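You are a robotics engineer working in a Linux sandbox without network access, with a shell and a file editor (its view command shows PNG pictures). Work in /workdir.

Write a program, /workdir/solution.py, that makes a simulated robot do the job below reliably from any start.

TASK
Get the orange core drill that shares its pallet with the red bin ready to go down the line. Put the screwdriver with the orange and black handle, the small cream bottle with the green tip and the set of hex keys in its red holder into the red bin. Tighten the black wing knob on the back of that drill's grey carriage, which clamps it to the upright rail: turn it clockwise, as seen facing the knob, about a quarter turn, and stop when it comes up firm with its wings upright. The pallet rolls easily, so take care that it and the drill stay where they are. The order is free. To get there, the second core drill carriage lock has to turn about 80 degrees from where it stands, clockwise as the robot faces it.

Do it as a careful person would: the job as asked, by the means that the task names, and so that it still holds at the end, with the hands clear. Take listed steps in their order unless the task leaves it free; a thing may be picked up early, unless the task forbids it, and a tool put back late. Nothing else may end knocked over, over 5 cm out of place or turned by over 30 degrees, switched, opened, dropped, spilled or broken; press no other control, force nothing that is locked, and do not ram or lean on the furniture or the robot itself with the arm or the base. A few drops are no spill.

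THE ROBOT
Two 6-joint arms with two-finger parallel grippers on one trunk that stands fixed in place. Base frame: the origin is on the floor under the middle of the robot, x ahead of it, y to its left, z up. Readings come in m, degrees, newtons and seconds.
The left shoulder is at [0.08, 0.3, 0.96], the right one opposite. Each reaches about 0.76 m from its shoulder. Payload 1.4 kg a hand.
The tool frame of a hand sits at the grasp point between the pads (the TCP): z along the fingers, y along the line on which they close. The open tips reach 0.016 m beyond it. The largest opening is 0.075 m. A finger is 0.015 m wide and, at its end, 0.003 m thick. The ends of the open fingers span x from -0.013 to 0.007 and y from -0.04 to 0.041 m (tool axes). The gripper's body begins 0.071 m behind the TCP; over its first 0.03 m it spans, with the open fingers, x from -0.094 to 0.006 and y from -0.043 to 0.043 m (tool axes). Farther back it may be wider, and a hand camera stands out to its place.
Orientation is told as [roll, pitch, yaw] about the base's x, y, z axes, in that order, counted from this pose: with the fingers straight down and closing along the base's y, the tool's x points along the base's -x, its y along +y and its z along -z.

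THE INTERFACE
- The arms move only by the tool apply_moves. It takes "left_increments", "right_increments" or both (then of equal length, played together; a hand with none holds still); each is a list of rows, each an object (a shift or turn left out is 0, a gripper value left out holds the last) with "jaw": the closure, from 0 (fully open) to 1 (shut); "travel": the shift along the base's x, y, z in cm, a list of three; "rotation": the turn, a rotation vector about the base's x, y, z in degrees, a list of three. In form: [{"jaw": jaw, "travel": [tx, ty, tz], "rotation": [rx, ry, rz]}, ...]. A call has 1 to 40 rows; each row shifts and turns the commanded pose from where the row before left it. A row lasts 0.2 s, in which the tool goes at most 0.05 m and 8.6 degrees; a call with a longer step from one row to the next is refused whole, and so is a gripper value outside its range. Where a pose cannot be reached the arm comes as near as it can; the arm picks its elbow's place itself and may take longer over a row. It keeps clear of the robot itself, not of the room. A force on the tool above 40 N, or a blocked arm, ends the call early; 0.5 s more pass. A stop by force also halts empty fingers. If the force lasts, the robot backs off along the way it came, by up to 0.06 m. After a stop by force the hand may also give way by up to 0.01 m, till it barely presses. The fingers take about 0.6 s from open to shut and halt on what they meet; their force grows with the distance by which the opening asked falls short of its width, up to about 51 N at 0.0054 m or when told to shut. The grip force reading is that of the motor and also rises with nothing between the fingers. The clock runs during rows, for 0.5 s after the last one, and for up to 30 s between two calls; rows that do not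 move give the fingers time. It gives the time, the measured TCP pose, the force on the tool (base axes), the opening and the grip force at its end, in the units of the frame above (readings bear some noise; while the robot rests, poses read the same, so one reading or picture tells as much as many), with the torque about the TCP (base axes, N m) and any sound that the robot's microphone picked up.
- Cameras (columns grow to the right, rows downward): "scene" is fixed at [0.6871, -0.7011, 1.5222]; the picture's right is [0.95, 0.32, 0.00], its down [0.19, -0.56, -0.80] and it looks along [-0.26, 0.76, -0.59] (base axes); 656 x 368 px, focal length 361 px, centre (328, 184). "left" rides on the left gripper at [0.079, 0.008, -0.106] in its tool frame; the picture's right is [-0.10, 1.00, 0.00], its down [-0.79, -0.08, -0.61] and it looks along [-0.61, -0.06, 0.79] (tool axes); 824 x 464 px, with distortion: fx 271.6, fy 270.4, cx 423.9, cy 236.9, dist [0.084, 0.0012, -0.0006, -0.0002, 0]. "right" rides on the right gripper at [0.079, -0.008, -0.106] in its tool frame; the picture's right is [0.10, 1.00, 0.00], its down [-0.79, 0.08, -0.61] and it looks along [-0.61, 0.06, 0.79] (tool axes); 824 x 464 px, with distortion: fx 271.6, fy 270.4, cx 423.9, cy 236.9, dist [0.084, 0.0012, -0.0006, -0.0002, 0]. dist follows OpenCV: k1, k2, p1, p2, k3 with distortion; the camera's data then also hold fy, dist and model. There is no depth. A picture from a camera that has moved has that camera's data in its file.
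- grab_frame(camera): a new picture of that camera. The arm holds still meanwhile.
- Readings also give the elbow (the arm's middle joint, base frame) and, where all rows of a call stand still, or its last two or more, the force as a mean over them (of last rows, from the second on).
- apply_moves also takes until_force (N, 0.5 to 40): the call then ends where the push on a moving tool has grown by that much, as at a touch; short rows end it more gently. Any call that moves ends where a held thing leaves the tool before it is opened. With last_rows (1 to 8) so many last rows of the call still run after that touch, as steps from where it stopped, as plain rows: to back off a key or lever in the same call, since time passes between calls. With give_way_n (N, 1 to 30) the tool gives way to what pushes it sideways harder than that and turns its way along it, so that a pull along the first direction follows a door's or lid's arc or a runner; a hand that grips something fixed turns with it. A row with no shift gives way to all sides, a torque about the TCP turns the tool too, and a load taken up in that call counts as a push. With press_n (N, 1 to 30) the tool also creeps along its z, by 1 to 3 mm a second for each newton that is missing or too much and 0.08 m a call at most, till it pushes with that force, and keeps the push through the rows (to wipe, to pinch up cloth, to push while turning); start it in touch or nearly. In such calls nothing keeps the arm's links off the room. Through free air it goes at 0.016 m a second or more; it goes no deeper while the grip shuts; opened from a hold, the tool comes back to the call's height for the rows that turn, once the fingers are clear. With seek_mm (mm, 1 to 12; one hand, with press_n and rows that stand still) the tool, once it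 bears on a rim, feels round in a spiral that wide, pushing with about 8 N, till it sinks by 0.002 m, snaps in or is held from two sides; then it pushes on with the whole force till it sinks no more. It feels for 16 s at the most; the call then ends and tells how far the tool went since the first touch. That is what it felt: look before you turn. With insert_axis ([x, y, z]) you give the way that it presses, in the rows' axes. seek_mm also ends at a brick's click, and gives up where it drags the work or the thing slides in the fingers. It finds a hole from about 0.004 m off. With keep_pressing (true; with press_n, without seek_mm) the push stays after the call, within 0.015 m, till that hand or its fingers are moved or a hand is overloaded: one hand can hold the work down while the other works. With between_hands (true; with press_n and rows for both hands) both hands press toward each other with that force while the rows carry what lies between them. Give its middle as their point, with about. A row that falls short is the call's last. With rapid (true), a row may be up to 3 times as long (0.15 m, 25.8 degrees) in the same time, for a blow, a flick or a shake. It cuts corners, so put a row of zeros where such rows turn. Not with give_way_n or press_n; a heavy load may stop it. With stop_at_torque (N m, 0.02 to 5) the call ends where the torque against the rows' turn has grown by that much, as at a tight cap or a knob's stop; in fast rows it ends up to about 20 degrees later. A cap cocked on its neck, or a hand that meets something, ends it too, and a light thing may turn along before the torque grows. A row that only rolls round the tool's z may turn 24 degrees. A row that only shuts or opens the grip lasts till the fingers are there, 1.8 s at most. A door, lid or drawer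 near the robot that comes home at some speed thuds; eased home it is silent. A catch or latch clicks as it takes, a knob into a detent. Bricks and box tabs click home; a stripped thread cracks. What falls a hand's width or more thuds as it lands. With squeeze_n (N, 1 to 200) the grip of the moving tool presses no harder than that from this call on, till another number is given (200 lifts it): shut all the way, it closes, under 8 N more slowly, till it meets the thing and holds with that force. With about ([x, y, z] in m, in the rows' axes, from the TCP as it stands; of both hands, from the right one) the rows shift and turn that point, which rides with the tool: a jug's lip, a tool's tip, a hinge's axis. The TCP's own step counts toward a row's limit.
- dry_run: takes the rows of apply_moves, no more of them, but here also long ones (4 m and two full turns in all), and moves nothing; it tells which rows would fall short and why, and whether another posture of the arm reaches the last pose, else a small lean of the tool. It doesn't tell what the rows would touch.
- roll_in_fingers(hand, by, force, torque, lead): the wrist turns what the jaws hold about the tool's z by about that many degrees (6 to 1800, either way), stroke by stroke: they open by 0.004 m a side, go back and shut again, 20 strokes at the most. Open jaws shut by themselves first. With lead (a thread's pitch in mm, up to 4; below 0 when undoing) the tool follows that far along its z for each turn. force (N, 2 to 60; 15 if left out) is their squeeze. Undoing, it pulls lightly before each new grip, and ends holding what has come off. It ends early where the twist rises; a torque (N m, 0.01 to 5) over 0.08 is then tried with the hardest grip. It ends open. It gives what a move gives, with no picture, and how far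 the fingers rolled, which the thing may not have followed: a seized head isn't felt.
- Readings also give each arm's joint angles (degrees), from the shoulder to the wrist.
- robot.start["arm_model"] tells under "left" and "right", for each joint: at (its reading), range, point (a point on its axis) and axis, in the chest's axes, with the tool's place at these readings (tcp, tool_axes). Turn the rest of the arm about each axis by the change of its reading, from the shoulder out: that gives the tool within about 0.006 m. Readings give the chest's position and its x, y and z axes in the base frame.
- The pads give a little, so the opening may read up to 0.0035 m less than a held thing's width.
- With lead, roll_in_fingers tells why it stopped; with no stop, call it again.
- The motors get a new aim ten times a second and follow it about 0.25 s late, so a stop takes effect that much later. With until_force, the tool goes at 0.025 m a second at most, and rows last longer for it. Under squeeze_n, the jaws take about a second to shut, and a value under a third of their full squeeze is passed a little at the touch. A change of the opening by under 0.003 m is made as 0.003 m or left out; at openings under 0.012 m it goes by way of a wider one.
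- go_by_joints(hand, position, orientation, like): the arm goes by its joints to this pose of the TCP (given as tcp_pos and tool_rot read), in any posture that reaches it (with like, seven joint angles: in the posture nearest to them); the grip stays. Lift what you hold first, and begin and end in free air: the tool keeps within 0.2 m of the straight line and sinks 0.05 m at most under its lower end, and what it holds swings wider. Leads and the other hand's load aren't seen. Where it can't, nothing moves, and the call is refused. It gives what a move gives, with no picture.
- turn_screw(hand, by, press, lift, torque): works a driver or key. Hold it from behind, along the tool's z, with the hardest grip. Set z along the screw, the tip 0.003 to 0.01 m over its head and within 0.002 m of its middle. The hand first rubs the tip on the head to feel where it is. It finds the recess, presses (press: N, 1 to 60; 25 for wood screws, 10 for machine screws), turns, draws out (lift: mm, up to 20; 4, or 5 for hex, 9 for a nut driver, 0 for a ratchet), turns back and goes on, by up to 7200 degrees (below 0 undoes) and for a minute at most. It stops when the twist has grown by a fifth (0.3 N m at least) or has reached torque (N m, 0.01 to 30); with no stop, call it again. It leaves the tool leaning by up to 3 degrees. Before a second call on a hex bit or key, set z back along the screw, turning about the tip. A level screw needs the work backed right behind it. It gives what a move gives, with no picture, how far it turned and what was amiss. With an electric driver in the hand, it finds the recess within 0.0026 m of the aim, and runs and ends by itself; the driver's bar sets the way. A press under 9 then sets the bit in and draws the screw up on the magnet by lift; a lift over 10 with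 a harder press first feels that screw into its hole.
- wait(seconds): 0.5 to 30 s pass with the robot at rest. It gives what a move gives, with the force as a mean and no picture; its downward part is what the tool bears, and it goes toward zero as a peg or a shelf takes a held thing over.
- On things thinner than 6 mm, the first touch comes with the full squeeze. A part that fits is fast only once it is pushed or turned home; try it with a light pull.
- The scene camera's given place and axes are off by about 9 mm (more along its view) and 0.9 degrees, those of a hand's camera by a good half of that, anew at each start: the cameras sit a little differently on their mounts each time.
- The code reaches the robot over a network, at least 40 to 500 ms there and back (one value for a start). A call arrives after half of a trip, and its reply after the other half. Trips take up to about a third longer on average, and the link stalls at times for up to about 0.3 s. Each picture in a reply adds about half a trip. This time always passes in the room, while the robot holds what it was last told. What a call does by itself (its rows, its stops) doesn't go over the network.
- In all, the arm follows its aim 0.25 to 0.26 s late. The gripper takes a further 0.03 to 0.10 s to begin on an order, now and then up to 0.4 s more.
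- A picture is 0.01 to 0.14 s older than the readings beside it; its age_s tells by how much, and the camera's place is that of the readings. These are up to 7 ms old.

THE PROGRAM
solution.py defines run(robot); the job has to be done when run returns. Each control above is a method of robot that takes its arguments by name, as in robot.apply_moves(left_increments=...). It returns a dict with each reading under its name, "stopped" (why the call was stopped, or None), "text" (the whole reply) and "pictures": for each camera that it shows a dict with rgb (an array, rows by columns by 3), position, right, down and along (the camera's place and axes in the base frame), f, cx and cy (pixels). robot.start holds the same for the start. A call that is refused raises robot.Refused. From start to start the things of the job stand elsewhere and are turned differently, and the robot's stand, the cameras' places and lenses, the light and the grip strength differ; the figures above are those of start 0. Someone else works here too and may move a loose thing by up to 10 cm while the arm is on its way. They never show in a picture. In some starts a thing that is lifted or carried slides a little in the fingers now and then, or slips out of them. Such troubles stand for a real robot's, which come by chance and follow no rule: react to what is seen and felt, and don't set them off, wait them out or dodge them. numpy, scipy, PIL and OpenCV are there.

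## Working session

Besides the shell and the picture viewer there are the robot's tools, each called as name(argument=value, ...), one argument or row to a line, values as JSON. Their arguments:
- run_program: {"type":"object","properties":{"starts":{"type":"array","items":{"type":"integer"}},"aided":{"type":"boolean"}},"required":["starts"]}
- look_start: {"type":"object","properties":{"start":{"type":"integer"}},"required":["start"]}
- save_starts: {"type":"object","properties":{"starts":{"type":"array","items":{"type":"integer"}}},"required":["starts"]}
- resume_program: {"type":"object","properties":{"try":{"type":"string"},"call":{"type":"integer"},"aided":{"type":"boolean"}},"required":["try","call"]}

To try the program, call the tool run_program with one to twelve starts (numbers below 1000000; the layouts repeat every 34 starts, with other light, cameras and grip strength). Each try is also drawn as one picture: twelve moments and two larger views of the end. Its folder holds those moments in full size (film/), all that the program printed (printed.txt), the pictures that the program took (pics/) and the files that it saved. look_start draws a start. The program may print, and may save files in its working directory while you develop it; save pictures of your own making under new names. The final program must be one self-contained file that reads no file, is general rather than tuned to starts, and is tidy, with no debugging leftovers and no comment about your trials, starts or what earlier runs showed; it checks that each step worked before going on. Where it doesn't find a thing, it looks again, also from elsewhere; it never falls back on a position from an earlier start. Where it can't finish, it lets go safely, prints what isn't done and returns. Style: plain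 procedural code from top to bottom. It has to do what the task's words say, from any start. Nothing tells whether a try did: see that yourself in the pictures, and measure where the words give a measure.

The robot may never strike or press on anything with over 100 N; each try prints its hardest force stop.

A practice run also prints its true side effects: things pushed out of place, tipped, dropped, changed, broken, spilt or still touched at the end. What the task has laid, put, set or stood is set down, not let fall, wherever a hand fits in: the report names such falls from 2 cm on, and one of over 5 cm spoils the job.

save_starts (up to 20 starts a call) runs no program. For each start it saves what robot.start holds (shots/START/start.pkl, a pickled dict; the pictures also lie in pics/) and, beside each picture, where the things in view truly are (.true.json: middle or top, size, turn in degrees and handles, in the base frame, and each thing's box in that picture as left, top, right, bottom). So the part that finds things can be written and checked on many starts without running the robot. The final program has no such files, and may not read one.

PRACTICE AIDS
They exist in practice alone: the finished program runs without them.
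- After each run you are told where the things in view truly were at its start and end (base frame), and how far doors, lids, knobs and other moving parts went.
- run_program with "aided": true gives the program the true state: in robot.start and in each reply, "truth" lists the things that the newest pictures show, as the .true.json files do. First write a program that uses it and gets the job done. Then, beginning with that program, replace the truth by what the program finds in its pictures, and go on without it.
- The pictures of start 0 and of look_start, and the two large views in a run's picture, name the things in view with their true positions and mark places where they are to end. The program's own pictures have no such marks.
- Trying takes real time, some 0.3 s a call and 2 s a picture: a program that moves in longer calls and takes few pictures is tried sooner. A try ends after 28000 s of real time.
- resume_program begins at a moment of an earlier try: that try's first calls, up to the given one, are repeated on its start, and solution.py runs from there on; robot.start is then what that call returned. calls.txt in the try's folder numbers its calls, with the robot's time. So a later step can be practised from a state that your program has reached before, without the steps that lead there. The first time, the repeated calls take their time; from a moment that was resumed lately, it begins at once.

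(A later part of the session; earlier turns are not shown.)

```bash
cd /workdir; ls; ls runs | tail; wc -l src/*.py; cat runs/010_start16/log.txt | head -200
```

```text
dev
old
out
pics
runs
shots
solution.py
src
start0
006_start12
006_start2
007_start15
007_start17
008_start0
008_start2
009_start12
009_start16
010_start12
010_start16
  160 src/10_geometry.py
  162 src/20_things.py
  176 src/30_pictures.py
  172 src/35_finding.py
  306 src/40_planning.py
  168 src/50_moving.py
  259 src/60_job.py
 1403 total
[    7]   jaw left 0 -> 0.0
[   36]   jaw right 0 -> 0.0
[   60]   search bin 16 True
[   60]   search drill 16 True
[   60]   search knob 14 False
[   60]   search bottle 16 True
[   60]   search hex keys 16 True
[   60]   search screwdriver 16 True
[   60] survey [0, 1, 2, 3, 4, 5, 6, 7, 5, 8, 8, 8, 8, 8, 8, 8] bin -11,-6,0 -0.5 | knob LOST | bott -13,-6,0 | hex  -12,-6,0 -0.2 | scre -17,-5,1 3.2 drill yaw -0.1
[   60]   fit left [-0.6  0.3  0.2  0.6  0.2  0.5 -0.5  0.3  0.7 -1.   0.1  0.  -0.6 -0.2  0.1  0.4 -0.4 -0.3]
[   60]   fit right [ 0.1  0.5 -0.3  2.   1.3  1.   0.6  0.1 -1.6 -0.  -0.8  0.2  0.6  0.2 -0.4  0.1 -0.4  0.3]
[   74]   jaw left 0 -> 0.0
[   77] look 16 left links 6 play 1.1: bin -9,-5,0 -1.1 | knob LOST | bott -13,-6,0 | hex  -10,-6,0 -0.0 | scre -17,-5,1 3.2 
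[   77]   search knob 1 True
[   82]   jaw right 36 -> 36.0
[   87] look 17 right links 6 play 0.6: bin -11,-4,0 -0.3 | knob 1,-13,5 -1.4 | bott -13,-6,0 | hex  -10,-6,0 -0.0 | scre -17,-5,1 3.2 
[   87]   knob knob -5,-3,-3 3.4 true 90.0
[   89]   glide right [ 608.3    1.5 1090.4] err [ 0.   0.1 -1.2] 0.2 F [-2.3, -1.6, -1.0] w 36.0
[   89] look 18 right links 6 play 0.7: bin -12,-4,0 -0.3 | knob -5,-3,-3 3.4 | bott -13,-6,0 | hex  -10,-6,0 -0.0 | scre -17,-5,1 3.2 
[   89]   knob knob -5,-2,-3 4.9 true 90.0
[   92]   glide right [ 643.2    1.6 1091. ] err [ 0.   0.6 -0.5] 0.1 F [-0.5, 0.7, 0.1] w 36.0
[   93]    TRUTH moved knob [0. 0. 0.] tilt None 91.7
[   93]   jaw right 0 -> 9.9
[   98]    TRUTH moved knob [0. 0. 0.] tilt None 108.9
[   98]    STOPPED stopped in row 11 (right hand): the torque grew by the amount asked; the commanded pose is now the measured one
[   98]   jaw right 36 -> 35.7
[  100]   glide right [ 583.2    2.5 1093.4] err [ 0.8 -0.1 -1.1] 0.3 F [4.6, 3.4, 0.4] w 35.7
[  100] look 19 right links 6 play 0.9: bin -12,-4,0 -0.3 | knob -5,-2,-3 3.1 | bott -13,-6,0 | hex  -10,-6,0 -0.0 | scre -17,-5,1 3.2 
[  100]   knob knob -5,-2,-1 1.0 true 108.9
[  107]   jaw left 36 -> 36.0
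[  111] look 20 left links 6 play 0.7: bin -12,-4,0 -0.3 | knob -5,-2,-1 1.0 | bott -13,-6,0 | hex  -10,-6,0 -0.0 | scre -17,-5,1 3.2 
[  111]   knob knob -6,-2,-0 1.2 true 108.9
[  115]   glide left [ 607.1    2.1 1092.3] err [ 1.1 -0.7  1.2] 0.5 F [2.4, -2.3, -1.9] w 36.0
[  115] look 21 left links 5 play 0.7: bin -12,-4,0 -0.3 | knob -6,-2,-0 1.2 | bott -13,-6,0 | hex  -10,-6,0 -0.0 | scre -17,-5,1 3.2 
[  115]   knob knob -7,-1,0 -0.5 true 108.9
[  119]   glide left [ 641.4    2.7 1092.9] err [ 0.1 -1.4 -0.3] 0.2 F [4.9, -3.0, -0.7] w 36.0
[  121]   jaw left 0 -> 9.6
[  132]    TRUTH moved knob [ 0.  1. -1.] tilt None 180.0
[  136]   jaw left 36 -> 36.2
[  137]   glide left [ 581.3    5.8 1091.3] err [ 1.1 -0.7 -1.3] 1.1 F [3.5, -2.7, 0.1] w 36.2
[  137] look 22 left links 0 play 0.0: bin -12,-5,0 -0.3 | knob -7,-2,1 -0.0 | bott -13,-7,0 | hex  -10,-7,0 -0.0 | scre -17,-6,1 3.2 
[  137]   knob knob -8,-7,2 1.9 true 180.0
[  137]   jaw left 36 -> 36.2
[  139] look 23 left links 0 play 0.0: bin -12,-5,0 -0.3 | knob -8,-7,2 1.9 | bott -13,-7,0 | hex  -10,-7,0 -0.0 | scre -17,-6,1 3.2 
[  139]   knob knob -9,-7,3 1.7 true 180.0
[  143]   glide left [ 604.2    2.4 1092. ] err [ 0.2 -0.9  0.4] 0.4 F [3.6, -2.6, -0.4] w 36.2
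[  143] look 24 left links 0 play 0.0: bin -12,-5,0 -0.3 | knob -9,-7,3 1.7 | bott -13,-7,0 | hex  -10,-7,0 -0.0 | scre -17,-6,1 3.2 
[  143]   knob knob -9,-6,3 1.2 true 180.0
[  147]   glide left [ 639.     3.2 1092.3] err [ 0.8 -0.7 -1.4] 0.2 F [5.9, -3.4, 0.4] w 36.2
[  149]   jaw left 0 -> 9.9
[  153]    TRUTH moved hex keys [ 0. -3.  0.] tilt 0 
[  153]    TRUTH moved bin [ 0. -3.  0.] tilt 0 
[  153]    TRUTH moved bottle [ 0. -3.  0.] tilt 0 
[  153]    TRUTH moved screwdriver [ 0. -3.  0.] tilt 0 
[  153]    TRUTH moved knob [ 0. -3.  0.] tilt None 180.0
[  154]   jaw left 36 -> 36.5
[  156]   glide left [ 579.5    3.1 1091.8] err [ 1.  -0.9 -0.4] 0.9 F [6.9, -4.8, 0.6] w 36.5
[  156] look 25 left links 0 play 0.0: bin -12,-2,0 -0.3 | knob -9,-3,3 0.0 | bott -13,-4,0 | hex  -10,-4,0 -0.0 | scre -17,-3,1 3.2 
[  156]   knob knob -10,-7,3 1.4 true 180.0
[  156]   jaw left 36 -> 36.5
[  157] look 26 left links 0 play 0.0: bin -12,-2,0 -0.3 | knob -10,-7,3 1.4 | bott -13,-4,0 | hex  -10,-4,0 -0.0 | scre -17,-3,1 3.2 
[  157]   knob knob -10,-7,3 2.2 true 180.0
[  162]   glide left [ 603.4   -1.1 1092.3] err [ 0.9 -1.2  0.9] 0.4 F [3.7, -2.9, -0.5] w 36.5
[  162] look 27 left links 0 play 0.0: bin -12,-2,0 -0.3 | knob -10,-7,3 2.2 | bott -13,-4,0 | hex  -10,-4,0 -0.0 | scre -17,-3,1 3.2 
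[  162]   knob knob -10,-7,4 1.0 true 180.0
[  166]   glide left [ 638.5   -0.6 1092.7] err [ 0.3 -0.8  0.9] 0.2 F [4.7, -3.2, 0.4] w 36.5
[  168]   jaw left 0 -> 9.9
[  170]    STOPPED stopped in row 7 (left hand): the torque grew by the amount asked; the commanded pose is now the measured one
[  171]   jaw left 36 -> 36.0
[  173]   glide left [ 579.2   -1.1 1089.6] err [-0.5 -2.1 -2.2] 0.8 F [7.8, -5.3, 0.7] w 36.0
[  173] look 28 left links 0 play 0.0: bin -12,-2,0 -0.3 | knob -10,-7,4 0.5 | bott -13,-4,0 | hex  -10,-4,0 -0.0 | scre -17,-3,1 3.2 
[  173]   knob knob -10,-7,4 0.8 true 179.5
[  173] PLAN call 93 screwdriver right bin=True cost 4.6 tilt 22 open 57 spot [495.9 186.7 740.8] drop 2
[  180]   jaw right 57 -> 56.8
[  182] look 29 right links 6 play 1.0: bin -11,2,0 1.5 | knob -10,-7,4 0.8 | bott -12,-2,0 | hex  -13,-4,0 -0.6 | scre -15,-5,1 0.9 
[  186]   glide right [ 553.3 -239.8  780.2] err [-0.3 -2.1 -3.5] 0.8 F [-0.1, -0.8, 1.4] w 56.8
[  186] look 30 right links 6 play 2.2: bin -9,2,0 2.1 | knob -10,-7,4 0.8 | bott -12,-0,0 | hex  -12,-3,0 0.1 | scre -15,-5,1 -0.9 
[  191]   glide right [ 553.5 -239.   740.2] err [ 0.2 -0.2 -1.9] 0.2 F [3.3, 0.3, -2.3] w 56.8
[  193]   jaw right 0 -> 29.3
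[  195]   glide right [ 552.5 -239.6  828.2] err [-0.6 -0.3 -3.4] 0.1 F [-0.9, 0.3, -3.3] w 29.3
[  202] look 31 right links 4 play 0.5: bin -9,0,0 0.5 | knob -10,-7,4 0.8 | bott -9,-2,0 | hex  -10,-1,0 -0.1 | scre -8,-0,0 -0.8 grip [-28.5   0.9  14.8]
[  202] PLAN call 106 screwdriver right bin=True cost 4.4 tilt 22 open 57 spot [499.5 189.3 742.2] drop 3
[  208]   glide right [467.4 187.7 819.2] err [-0.2  0.9  0.6] 0.2 F [-2.9, -5.2, -1.9] w 29.3
[  212]   glide right [467.4 187.7 744.2] err [2.4 2.1 4.9] 0.7 F [8.2, 10.0, -0.7] w 29.3
[  214]    TRUTH moved screwdriver [ 0.  5. -7.] tilt 0 
[  214]   jaw right 42 -> 42.3
[  215]   glide right [471.4 181.1 775.8] err [ 0.3 -2.8 -4.2] 0.7 F [5.5, 6.5, -1.2] w 42.3
[  217]   glide right [471.7 178.3 831.6] err [ 0.4  0.1 -1.2] 0.1 F [-2.5, -2.2, -1.8] w 42.3
[  217] look 32 right links 2 play 0.4: bin -7,-0,0 -0.4 | knob -10,-7,4 0.8 | bott -9,-4,0 | hex  -6,-5,0 -0.0 | scre -6,-4,-1 -2.8 
[  217] PLAN call 116 hex keys left bin=True cost 5.1 tilt 17 open 64 spot [530.6 211.8 748.4] drop 11
[  226]   jaw left 64 -> 63.8
[  230] look 33 left links 6 play 0.6: bin -7,-3,0 -0.6 | knob -10,-7,4 0.8 | bott -10,-6,0 | hex  -7,-5,0 -1.3 | scre -13,-3,-22 -2.7 
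[  234]   glide left [522.8  33.1 780. ] err [-0.5  1.  -1.8] 1.0 F [-0.4, -0.8, 2.1] w 63.8
[  234] look 34 left links 6 play 0.6: bin -7,-2,0 -0.4 | knob -10,-7,4 0.8 | bott -10,-7,0 | hex  -8,-4,0 -0.8 | scre -13,-3,-22 -2.5 
[  239]   glide left [521.   33.5 740. ] err [-0.4  0.1  0.7] 0.5 F [0.3, -0.7, -0.8] w 63.8
[  242]   jaw left 0 -> 35.7
[  243]   glide left [521.7  33.7 831. ] err [ 2.4 -2.1  1.4] 0.9 F [-0.1, 0.6, -3.1] w 35.7
[  251] look 35 left links 6 play 0.6: bin -9,-3,0 -0.8 | knob -10,-7,4 0.8 | bott -10,-7,0 | hex  -9,-0,-1 -0.4 | scre -16,3,-17 -0.8 grip [10.9 -0.7  1.7]
[  251] PLAN call 129 hex keys left bin=True cost 1.8 tilt 25 open 64 spot [527.7 208.8 741.2] drop 4
[  256]   glide left [527.8 218.  822.3] err [-0.5  0.3 -0.9] 0.4 F [-5.8, 1.7, -2.0] w 35.7
[  259]   glide left [527.8 218.  747.3] err [ 1.8 -1.   8.8] 0.8 F [-5.8, 2.0, 3.7] w 35.7
[  262]    TRUTH moved hex keys [ 0.  3. -3.] tilt 11 
[  262]   jaw left 49 -> 48.7
[  263]   glide left [529.2 216.4 787.1] err [ 0.2  1.  -0.2] 0.8 F [-2.2, 1.2, -1.9] w 48.7
[  265]   glide left [529.4 217.4 846.8] err [-0.  -0.5 -1. ] 0.6 F [-0.3, -1.4, -1.4] w 48.7
[  265] look 36 left links 6 play 0.4: bin -9,-2,0 -1.0 | knob -10,-7,4 0.8 | bott -10,-7,0 | hex  -8,-1,-9 -0.2 | scre -17,3,-15 -1.3 
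[  265] PLAN call 138 bottle left bin=True cost 1.3 tilt 52 open 75 spot [464.8 152.2 787. ] drop 2
[  269]   jaw left 75 -> 74.8
[  274] look 37 left links 6 play 1.2: bin -9,-2,0 -1.0 | knob -10,-7,4 0.8 | bott -12,-6,0 | hex  -8,-1,-9 -0.2 | scre -17,3,-15 -1.3 
[  276]   glide left [554.9 -49.  811.1] err [-1.   0.4 -1.8] 0.8 F [0.2, 0.3, 2.5] w 74.8
[  276] look 38 left links 6 play 0.9: bin -9,-2,0 -1.0 | knob -10,-7,4 0.8 | bott -10,-7,0 | hex  -8,-1,-9 -0.2 | scre -17,3,-15 -1.3 
[  281]   glide left [556.2 -50.3 771.1] err [ 0.5 -2.5  1.4] 0.6 F [3.2, -1.8, -1.5] w 74.8
[  284]    TRUTH moved bottle [-2. -4.  1.] tilt 1 
[  284]   jaw left 0 -> 36.8
[  286]   glide left [556.1 -53.4 862.2] err [ 2.4 -1.5  2.2] 0.8 F [-0.7, -0.5, -2.8] w 36.8
[  291] look 39 left links 6 play 0.6: bin -9,-2,0 -0.1 | knob -10,-7,4 0.8 | bott 3,-14,-3 | hex  -8,-0,-9 0.7 | scre -17,3,-15 -0.4 grip [-11.5  12.7   2.4]
[  291] PLAN call 150 bottle left bin=True cost 1.2 tilt 52 open 75 spot [470.  141.2 787. ] drop 2
[  298]   glide left [458.8 149.  851.3] err [ 0.  -0.9  1.4] 0.8 F [3.2, 1.2, -1.6] w 36.8
[  301]   glide left [458.8 149.  776.3] err [1.1 0.1 1.5] 0.8 F [-2.5, -0.6, 2.5] w 36.8
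[  303]    TRUTH moved bottle [ 5. -1.  0.] tilt 13 
[  303]   jaw left 50 -> 49.9
[  304]   glide left [450.6 148.9 802.4] err [ 1.4 -0.8  0.9] 1.0 F [2.2, 1.0, -1.8] w 49.9
[  306]    TRUTH moved bottle [15.  3. -3.] tilt 0 
[  306]   glide left [452.  148.1 863.3] err [-0.8  0.1  0.6] 0.5 F [0.6, -0.3, -1.9] w 49.9
[  306] look 40 left links 6 play 0.7: bin -8,-4,0 -0.1 | knob -10,-7,4 0.8 | bott -9,-14,-3 | hex  -7,-2,-9 0.8 | scre -16,1,-15 -0.4 
[  306] PLAN none
[  312] END bin -8,-4,0 -0.1 | knob -10,-7,4 0.8 | bott -9,-14,-3 | hex  -7,-2,-9 0.8 | scre -16,1,-15 -0.4 real 879 cpu 60 views 41
```

```bash
cd /workdir; cat src/10_geometry.py src/20_things.py
```

```text
"""Puts the screwdriver, the hex keys and the bottle into the red bin, and tightens the wing knob.

The arms' readings are some degrees off, so the program first calibrates them by matching the
texture of the pallet's mat between its pictures. Things are found by fitting painted shapes to
those pictures. Each thing is then gripped, carried and set down, by way of a second place on the
pallet where one hand can't do it all. Lengths are in m and angles in radians; a pose is a 4 x 4
matrix, and most functions take a stack of poses as well as a single one.
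"""
from functools import cache
from types import SimpleNamespace

import cv2
import numpy as np
from numpy.linalg import inv, norm
from scipy.spatial.transform import Rotation

X, Y, Z = np.eye(3)
DEG = np.pi / 180
rng = np.random.default_rng(0)


# ---------------------------------------------------------------- poses

def turn(vector):
    """The rotation matrix of a rotation vector."""
    vector = np.array(vector, float)
    return Rotation.from_rotvec(vector.reshape(-1, 3)).as_matrix().reshape(vector.shape + (3,))


def about(axis, angle):
    return turn(np.multiply.outer(angle, axis))


def frame(position=(0, 0, 0), axes=np.eye(3)):
    position = np.asarray(position, float)
    pose = np.zeros(np.broadcast_shapes(position.shape[:-1], axes.shape[:-2]) + (4, 4))
    pose[..., :3, :3], pose[..., :3, 3], pose[..., 3, 3] = axes, position, 1
    return pose


def nudged(pose, step):
    """The pose shifted by step[:3] and turned about its own origin by step[3:]."""
    return frame(pose[..., :3, 3] + step[..., :3], turn(step[..., 3:]) @ pose[..., :3, :3])


def difference(new, old):
    """The step that nudges old onto new."""
    axes = new[..., :3, :3] @ old[..., :3, :3].swapaxes(-1, -2)
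    spin = Rotation.from_matrix(axes.reshape(-1, 3, 3)).as_rotvec().reshape(axes.shape[:-1])
    return np.concatenate([new[..., :3, 3] - old[..., :3, 3], spin], -1)


def placed(pose, points):
    """Points of the pose's own frame, in the frame around it."""
    return points @ pose[..., :3, :3].swapaxes(-1, -2) + pose[..., None, :3, 3]


def unit(vector):
    return vector / np.maximum(norm(vector, axis=-1, keepdims=True), 1e-9)


def swing(old, new):
    """The shortest turn that takes the direction old to new."""
    return about(unit(np.cross(old, new)), np.arccos(np.clip(unit(old) @ unit(new), -1, 1)))


def hand_axes(heading, tilt, roll=0.0):
    """The tool's axes with the fingers tilted from straight down toward a heading."""
    return about(Z, heading) @ about(Y, np.pi - tilt) @ about(Z, roll)


# ---------------------------------------------------------------- the arms

HANDS = {"left": 1, "right": -1}
SHOULDER, UPPER_ARM, WRIST = 0.02, 0.264, 0.074
FOREARM = np.array([-0.06, 0, 0.245])
WRIST_TO_TCP = np.array([0.044, 0, 0.1663])
STRAIGHT_ELBOW = np.arctan2(-FOREARM[0], FOREARM[2])
LOWEST = np.array([-148, -88, 20, -88, -88, -118]) * DEG
HIGHEST = np.array([148, 118, 175, 88, 88, 118]) * DEG
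FULL_OPENING = 0.075
PARKED = (25, 10, 105, 45, 0, 0)

# What may be amiss with an arm: six joint offsets, then the shift and turn of its camera's
# mount and of its base. These are their usual sizes, and that of the play in each picture.
FLAW_SIZE = np.r_[np.array([0.5, 0.8, 0.5, 2.3, 2.0, 2.3]) * DEG,
                  [0.005] * 3, [0.5 * DEG] * 3, [0.006] * 3, [0.8 * DEG] * 3]
PLAY_SIZE = 0.12 * DEG
NO_FLAWS = np.zeros(18)


def mirrored(hand, degrees):
    """Joint angles given in degrees for the left arm, for either arm."""
    return np.array(degrees) * DEG * np.where([1, 0, 0, 0, 1, 1], HANDS[hand], 1)


def arm_base(hand, flaws):
    middle = np.array([0.5, 0, 0.75])
    return nudged(frame(middle), flaws[..., 12:]) @ frame([0.06, 0.3 * HANDS[hand], 0.96] - middle)


def arm_frames(hand, flaws, joints):
    """The poses of the elbow, the wrist and the tool at these joint readings."""
    a = np.moveaxis(joints + flaws[..., :6], -1, 0)
    shoulder = (arm_base(hand, flaws) @ frame(axes=about(Z, a[0]))
                @ frame(SHOULDER * X, about(Y, a[1])))
    elbow = shoulder @ frame(UPPER_ARM * Z, about(Y, a[2]))
    wrist = elbow @ frame(FOREARM, about(Y, a[3]))
    tool = wrist @ frame(WRIST * Z, about(X, a[4]) @ about(Z, a[5])) @ frame(WRIST_TO_TCP)
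    return elbow, wrist, tool


def tool_pose(hand, flaws, joints):
    return arm_frames(hand, flaws, joints)[2]


def joints_for(hand, flaws, tool):
    """The joint readings that put the tool there; out of reach, the elbow comes out nearly straight."""
    hub = inv(arm_base(hand, flaws)) @ tool @ frame(-WRIST_TO_TCP)
    x, y, z = np.moveaxis(hub[..., :3, 3], -1, 0)
    heading = np.arctan2(y, x)
    axes = about(Z, -heading) @ hub[..., :3, :3]
    pitch = np.arctan2(axes[..., 0, 2], axes[..., 2, 2]) % (2 * np.pi)
    sideways = np.arcsin(np.clip(-axes[..., 1, 2], -1, 1))
    roll = np.arctan2(axes[..., 1, 0], axes[..., 1, 1])
    out, up = np.hypot(x, y) - SHOULDER - WRIST * np.sin(pitch), z - WRIST * np.cos(pitch)
    fore = norm(FOREARM)
    bend = np.arccos(np.clip((out**2 + up**2 - UPPER_ARM**2 - fore**2) / (2 * UPPER_ARM * fore), -1, 0.997))
    lift = np.arctan2(out, up) - np.arctan2(fore * np.sin(bend), UPPER_ARM + fore * np.cos(bend))
    elbow = bend + STRAIGHT_ELBOW
    return np.stack([heading, lift, elbow, pitch - lift - elbow, sideways, roll], -1) - flaws[:6]


# One finger's edges as seen from its pad, and balls (x, y, z, radius) that cover the rest.
FINGER = np.array([[x, y, z] for z, back, thick in (
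    (16, -9, 3), (8, -14, 4), (0, -20, 5.5), (-8, -25, 7), (-16, -32, 9.5), (-25, -40, 13), (-34, -49, 17),
    (-43, -58, 21), (-52, -68, 24), (-62, -78, 24), (-71, -88, 24))
    for x, y in ((6, 0), (6, thick), (back / 2, thick * 0.8), (back, 2))]) / 1000
PALM = np.array([[x, y, -0.081, 0.02] for x in (-0.076, -0.044, -0.012) for y in (-0.028, 0, 0.028)]
                + [[-0.044, 0, z, 0.036] for z in (-0.115, -0.14, -0.17)]
                + [[x, 0, -0.122, 0.009] for x in (0.0, 0.018, 0.036, 0.054, 0.07)]
                + [[0.088, 0, -0.117, 0.022]])
WRIST_BALLS = np.array([[0, 0, 0, 0.048], [-0.03, 0, 0.035, 0.035], [-0.065, 0, 0.07, 0.042]])
FOREARM_BALLS = np.array([[0, 0, 0, 0.055]] + [[-0.06, 0, z, 0.04] for z in (0.06, 0.12, 0.18)])
ARM_RADII = np.r_[np.zeros(2 * len(FINGER)), PALM[:, 3], WRIST_BALLS[:, 3], FOREARM_BALLS[:, 3]]


def finger_points(opening):
    """Both fingers' edges in the tool's frame."""
    finger = FINGER + np.multiply.outer(np.asarray(opening) / 2, Y)[..., None, :]
    return np.concatenate([finger, finger * [1, -1, 1]], -2)


def arm_points(hand, flaws, joints, opening):
    """The middles of the balls of ARM_RADII."""
    elbow, wrist, tool = arm_frames(hand, flaws, joints)
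    return np.concatenate([placed(tool, finger_points(opening)), placed(tool, PALM[:, :3]),
                           placed(wrist, WRIST_BALLS[:, :3]), placed(elbow, FOREARM_BALLS[:, :3])], -2)


# ---------------------------------------------------------------- the things

MAT_Z = 0.72
BIN_SIZE = np.array([0.2, 0.14, 0.07])
BIN_WALL = 0.003
BIN_ROOM = BIN_SIZE[:2] / 2 - BIN_WALL
KNOB_HEIGHT = 0.374
TO_PUT_AWAY = ("screwdriver", "hex keys", "bottle")

# What a pixel can look like, and how much better than the bare mat each paint (a row) explains that.
DARK, GREY, PALE, RED, ORANGE, YELLOW, GREEN, TEAL, BLUE, UNSEEN = range(10)
PLAIN, HALL, PLASTIC, KEYS, HANDLE, RUBBER, STEEL, CREAM, NOZZLE, CASTING, BLACK = range(11)
AGREEMENT = np.float32([
    [0.0, 0.0, 0.0, 0.0, 0.0, 0.0, 0.0, 0.0, 0.0, 0],
    [0.0, 0.7, 0.9, 0.2, 0.7, 0.7, 0.2, 0.5, 0.7, 0],
    [-1.0, -0.8, -0.1, 1.0, 0.0, -0.1, -0.3, -0.7, -0.3, 0],
    [-0.6, 0.0, 0.7, -0.3, 0.7, 1.0, 0.8, 0.3, 1.0, 0],
    [-0.8, -0.5, 0.5, -0.2, 1.0, 0.7, -0.2, -0.7, -0.3, 0],
    [0.0, 0.1, 0.0, -0.2, -0.3, -0.3, -0.1, -0.3, -0.3, 0],
    [-0.2, 0.7, 1.0, 0.0, 0.2, 0.0, -0.2, -0.2, 0.0, 0],
    [-1.0, 0.4, 1.0, -0.5, 0.6, 0.6, -0.3, -0.7, -0.3, 0],
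    [-0.8, -0.8, -0.5, -0.8, -0.8, -0.5, 1.0, 0.3, -0.8, 0],
    [-0.5, 0.8, 1.0, 0.0, 0.0, 0.0, -0.1, -0.7, 0.3, 0],
    [1.0, -1.0, -1.0, -1.0, -1.0, -1.0, -1.0, -1.0, -1.0, 0]])


def block(paint, middle, size, is_round=False):
    """A part of a thing, given in mm: a box, or the cylinder along x that fits into it."""
    return SimpleNamespace(paint=paint, middle=np.float32(middle) / 1000, half=np.float32(size) / 2000,
                           is_round=is_round)


def rod(paint, start, end, radius):
    return block(paint, ((start + end) / 2, 0, 0), (end - start, 2 * radius, 2 * radius), True)


# Each thing's long axis is its x. The drill's origin is on the mat under the knob.
# cue: the paint and the colours to seek it by; rests: the ways it can lie; span: where along x to
# grip it; lean: how far a grip may well lean about x; squeeze and weight: in newtons.
LYING, STANDING = np.eye(3), about(Y, -np.pi / 2)
THINGS = {
    "bin": SimpleNamespace(
        parts=[block(PLASTIC, (0, 0, -33.5), (200, 140, 3))]
        + [block(PLASTIC, (98.5 * side, 0, 0), (3, 140, 70)) for side in (-1, 1)]
        + [block(PLASTIC, (0, 68.5 * side, 0), (200, 3, 70)) for side in (-1, 1)],
        cue=(PLASTIC, [RED]), rests=[LYING]),
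    "drill": SimpleNamespace(
        parts=[block(CASTING, (118, 0, 20), (192, 158, 36)), block(CASTING, (58, 0, 64), (62, 62, 52)),
               block(PLAIN, (58, 0, 450), (46, 50, 720)), block(PLAIN, (92, 12, 374), (140, 110, 190)),
               block(PLAIN, (230, 0, 400), (220, 160, 480))]
        + [block(PLAIN, (x, y, 57), (22, 22, 38)) for x in (34, 202) for y in (-66, 66)],
        cue=(CASTING, [GREY, PALE]), rests=[LYING]),
    "knob": SimpleNamespace(
        parts=[block(BLACK, (0, 0, 0), (16, 36, 6)), rod(BLACK, 8, 20, 3)], cue=(BLACK, [DARK])),
    "bottle": SimpleNamespace(
        parts=[rod(CREAM, -62.5, 17, 19), rod(CREAM, 17, 22, 15.5), rod(CREAM, 22, 28, 11),
               rod(NOZZLE, 28, 39, 7), rod(NOZZLE, 39, 51, 5.5), rod(NOZZLE, 51, 62.5, 4)],
        cue=(NOZZLE, [GREEN]), rests=[STANDING, LYING], span=(-0.03, 0.008), lean=25 * DEG,
        squeeze=25, weight=1.0),
    "hex keys": SimpleNamespace(
        parts=[block(PLASTIC, (0, 16 * side, 0), (105, 4, 28)) for side in (-1, 1)]
        + [block(KEYS, (-11, -6, 8), (72, 14, 7)), block(KEYS, (-19, 7, 8), (56, 12, 6)),
           block(KEYS, (-41, 0, 2), (14, 26, 15)), block(STEEL, (40, 0, 0), (4, 28, 4)),
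           block(PLAIN, (-2, 0, -5), (64, 28, 17))],
        cue=(KEYS, [ORANGE, YELLOW, BLUE, PALE]), rests=about(X, np.arange(4) * np.pi / 2), span=(-0.042, 0.042),
        lean=9 * DEG, squeeze=40, weight=2.5),
    "screwdriver": SimpleNamespace(
        parts=[rod(HANDLE, -102, -96, 10.5), rod(HANDLE, -96, -81, 15.3), rod(RUBBER, -81, -45, 15.8),
               rod(RUBBER, -45, -25, 14), rod(HANDLE, -25, 1, 13), rod(STEEL, 1, 89, 3), rod(RUBBER, 89, 102, 2.5)],
        cue=(HANDLE, [ORANGE]), rests=[LYING], span=(-0.085, -0.012), lean=25 * DEG,
        squeeze=40, weight=1.0),
}


def surface(name, step):
    """Points about a step apart on a thing's parts, and the paint of each."""
    points, paints = [], []
    for part in THINGS[name].parts:
        x, y, z = (np.linspace(-half, half, int(2 * half / step) + 2) for half in part.half)
        if part.is_round:
            angles = np.linspace(0, 2 * np.pi, 4 * len(y) - 4, endpoint=False)
            rim = part.half[1] * np.c_[np.cos(angles), np.sin(angles)]
        else:
            rim = [(a, b) for a in y for b in z if a in y[[0, -1]] or b in z[[0, -1]]]
        points += [part.middle + (along, *across) for along in x for across in rim]
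        paints += [part.paint] * (len(x) * len(rim))
    return np.array(points), np.array(paints)


OUTLINE = {name: surface(name, 0.014 if name in TO_PUT_AWAY else 0.03)[0] for name in THINGS}


def extent(name, axes):
    """The lowest and highest coordinates of a thing about its origin, turned so."""
    lows, highs = [], []
    for part in THINGS[name].parts:
        reach = np.abs(axes) * part.half
        reach = reach[..., 0] + norm(reach[..., 1:], 2 if part.is_round else 1, axis=-1)
        lows.append(axes @ part.middle - reach)
        highs.append(axes @ part.middle + reach)
    return np.min(lows, 0), np.max(highs, 0)


def heading_of(pose):
    return np.arctan2(pose[1, 0], pose[0, 0])


def at_rest(name, pose, rest, floor=MAT_Z):
    """A thing's pose when it rests in one of its ways, under this pose and headed like it."""
    return frame([*pose[:2, 3], floor - extent(name, rest)[0][2]], about(Z, heading_of(pose)) @ rest)


def solids(name, pose):
    return [(pose @ frame(part.middle), part.half, part.is_round) for part in THINGS[name].parts]


def distance(points, boxes):
    """How far each point is from the nearest solid."""
    flat = np.float32(points.reshape(-1, 3).T)
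    nearest = np.ones(flat.shape[1], np.float32)
    for pose, half, is_round in boxes:
        back, half = np.float32(inv(pose)), np.float32(half)
        inside = np.abs(back[:3, :3] @ flat + back[:3, 3:])
        if is_round:
            inside = np.array([inside[0], np.sqrt(inside[1]**2 + inside[2]**2)])
        nearest = np.minimum(nearest, (np.maximum(inside - half[:len(inside), None], 0)**2).sum(0))
    return np.sqrt(nearest).reshape(points.shape[:-1])


def cast(parts, pose, eye, ways, margin=0.0):
    """How far along each ray (a column of ways) the parts are first met, and the paint there."""
    back = np.float32(inv(pose))
    origin = back[..., :3, :3] @ np.float32(eye)[:, None] + back[..., :3, 3:]
    ways = back[..., :3, :3] @ ways + np.float32(1e-9)
    per_metre, across = 1 / ways, (ways[..., 1:, :]**2).sum(-2)
    depth, paint = np.full(across.shape, np.inf, np.float32), np.zeros(across.shape, np.uint8)
    for part in parts:
        start, half, flat = origin - part.middle[:, None], part.half + margin, 1 if part.is_round else 3
        middle = -start[..., :flat, :] * per_metre[..., :flat, :]
        through = half[:flat, None] * np.abs(per_metre[..., :flat, :])
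        enter, leave = (middle - through).max(-2), (middle + through).min(-2)
        if part.is_round:
            middle = -(start[..., 1:, :] * ways[..., 1:, :]).sum(-2) / across
            through = np.sqrt(np.maximum(middle**2 - ((start[..., 1:, :]**2).sum(-2) - half[1]**2) / across, 0))
            enter, leave = np.maximum(enter, middle - through), np.minimum(leave, middle + through)
        first = (enter < leave) & (leave > 0) & (enter < depth)
        depth[first], paint[first] = enter[first], part.paint
    return depth, paint


def over_bin(job, pose):
    """Whether a pose's origin is within the bin's walls, at any height."""
    return bool(np.all(np.abs((inv(job.pose["bin"]) @ pose)[:2, 3]) < BIN_ROOM))


def in_bin(job, name):
    """Whether a thing is known to be down in the bin, and not lying across a wall."""
    if job.lost & {name, "bin"} or name == job.held:
        return False
    points = placed(inv(job.pose["bin"]) @ job.pose[name], OUTLINE[name])
    return bool(over_bin(job, job.pose[name]) and np.all(np.abs(points[:, :2]) < BIN_ROOM + 0.02)
                and points[:, 2].min() < 0.01)
```

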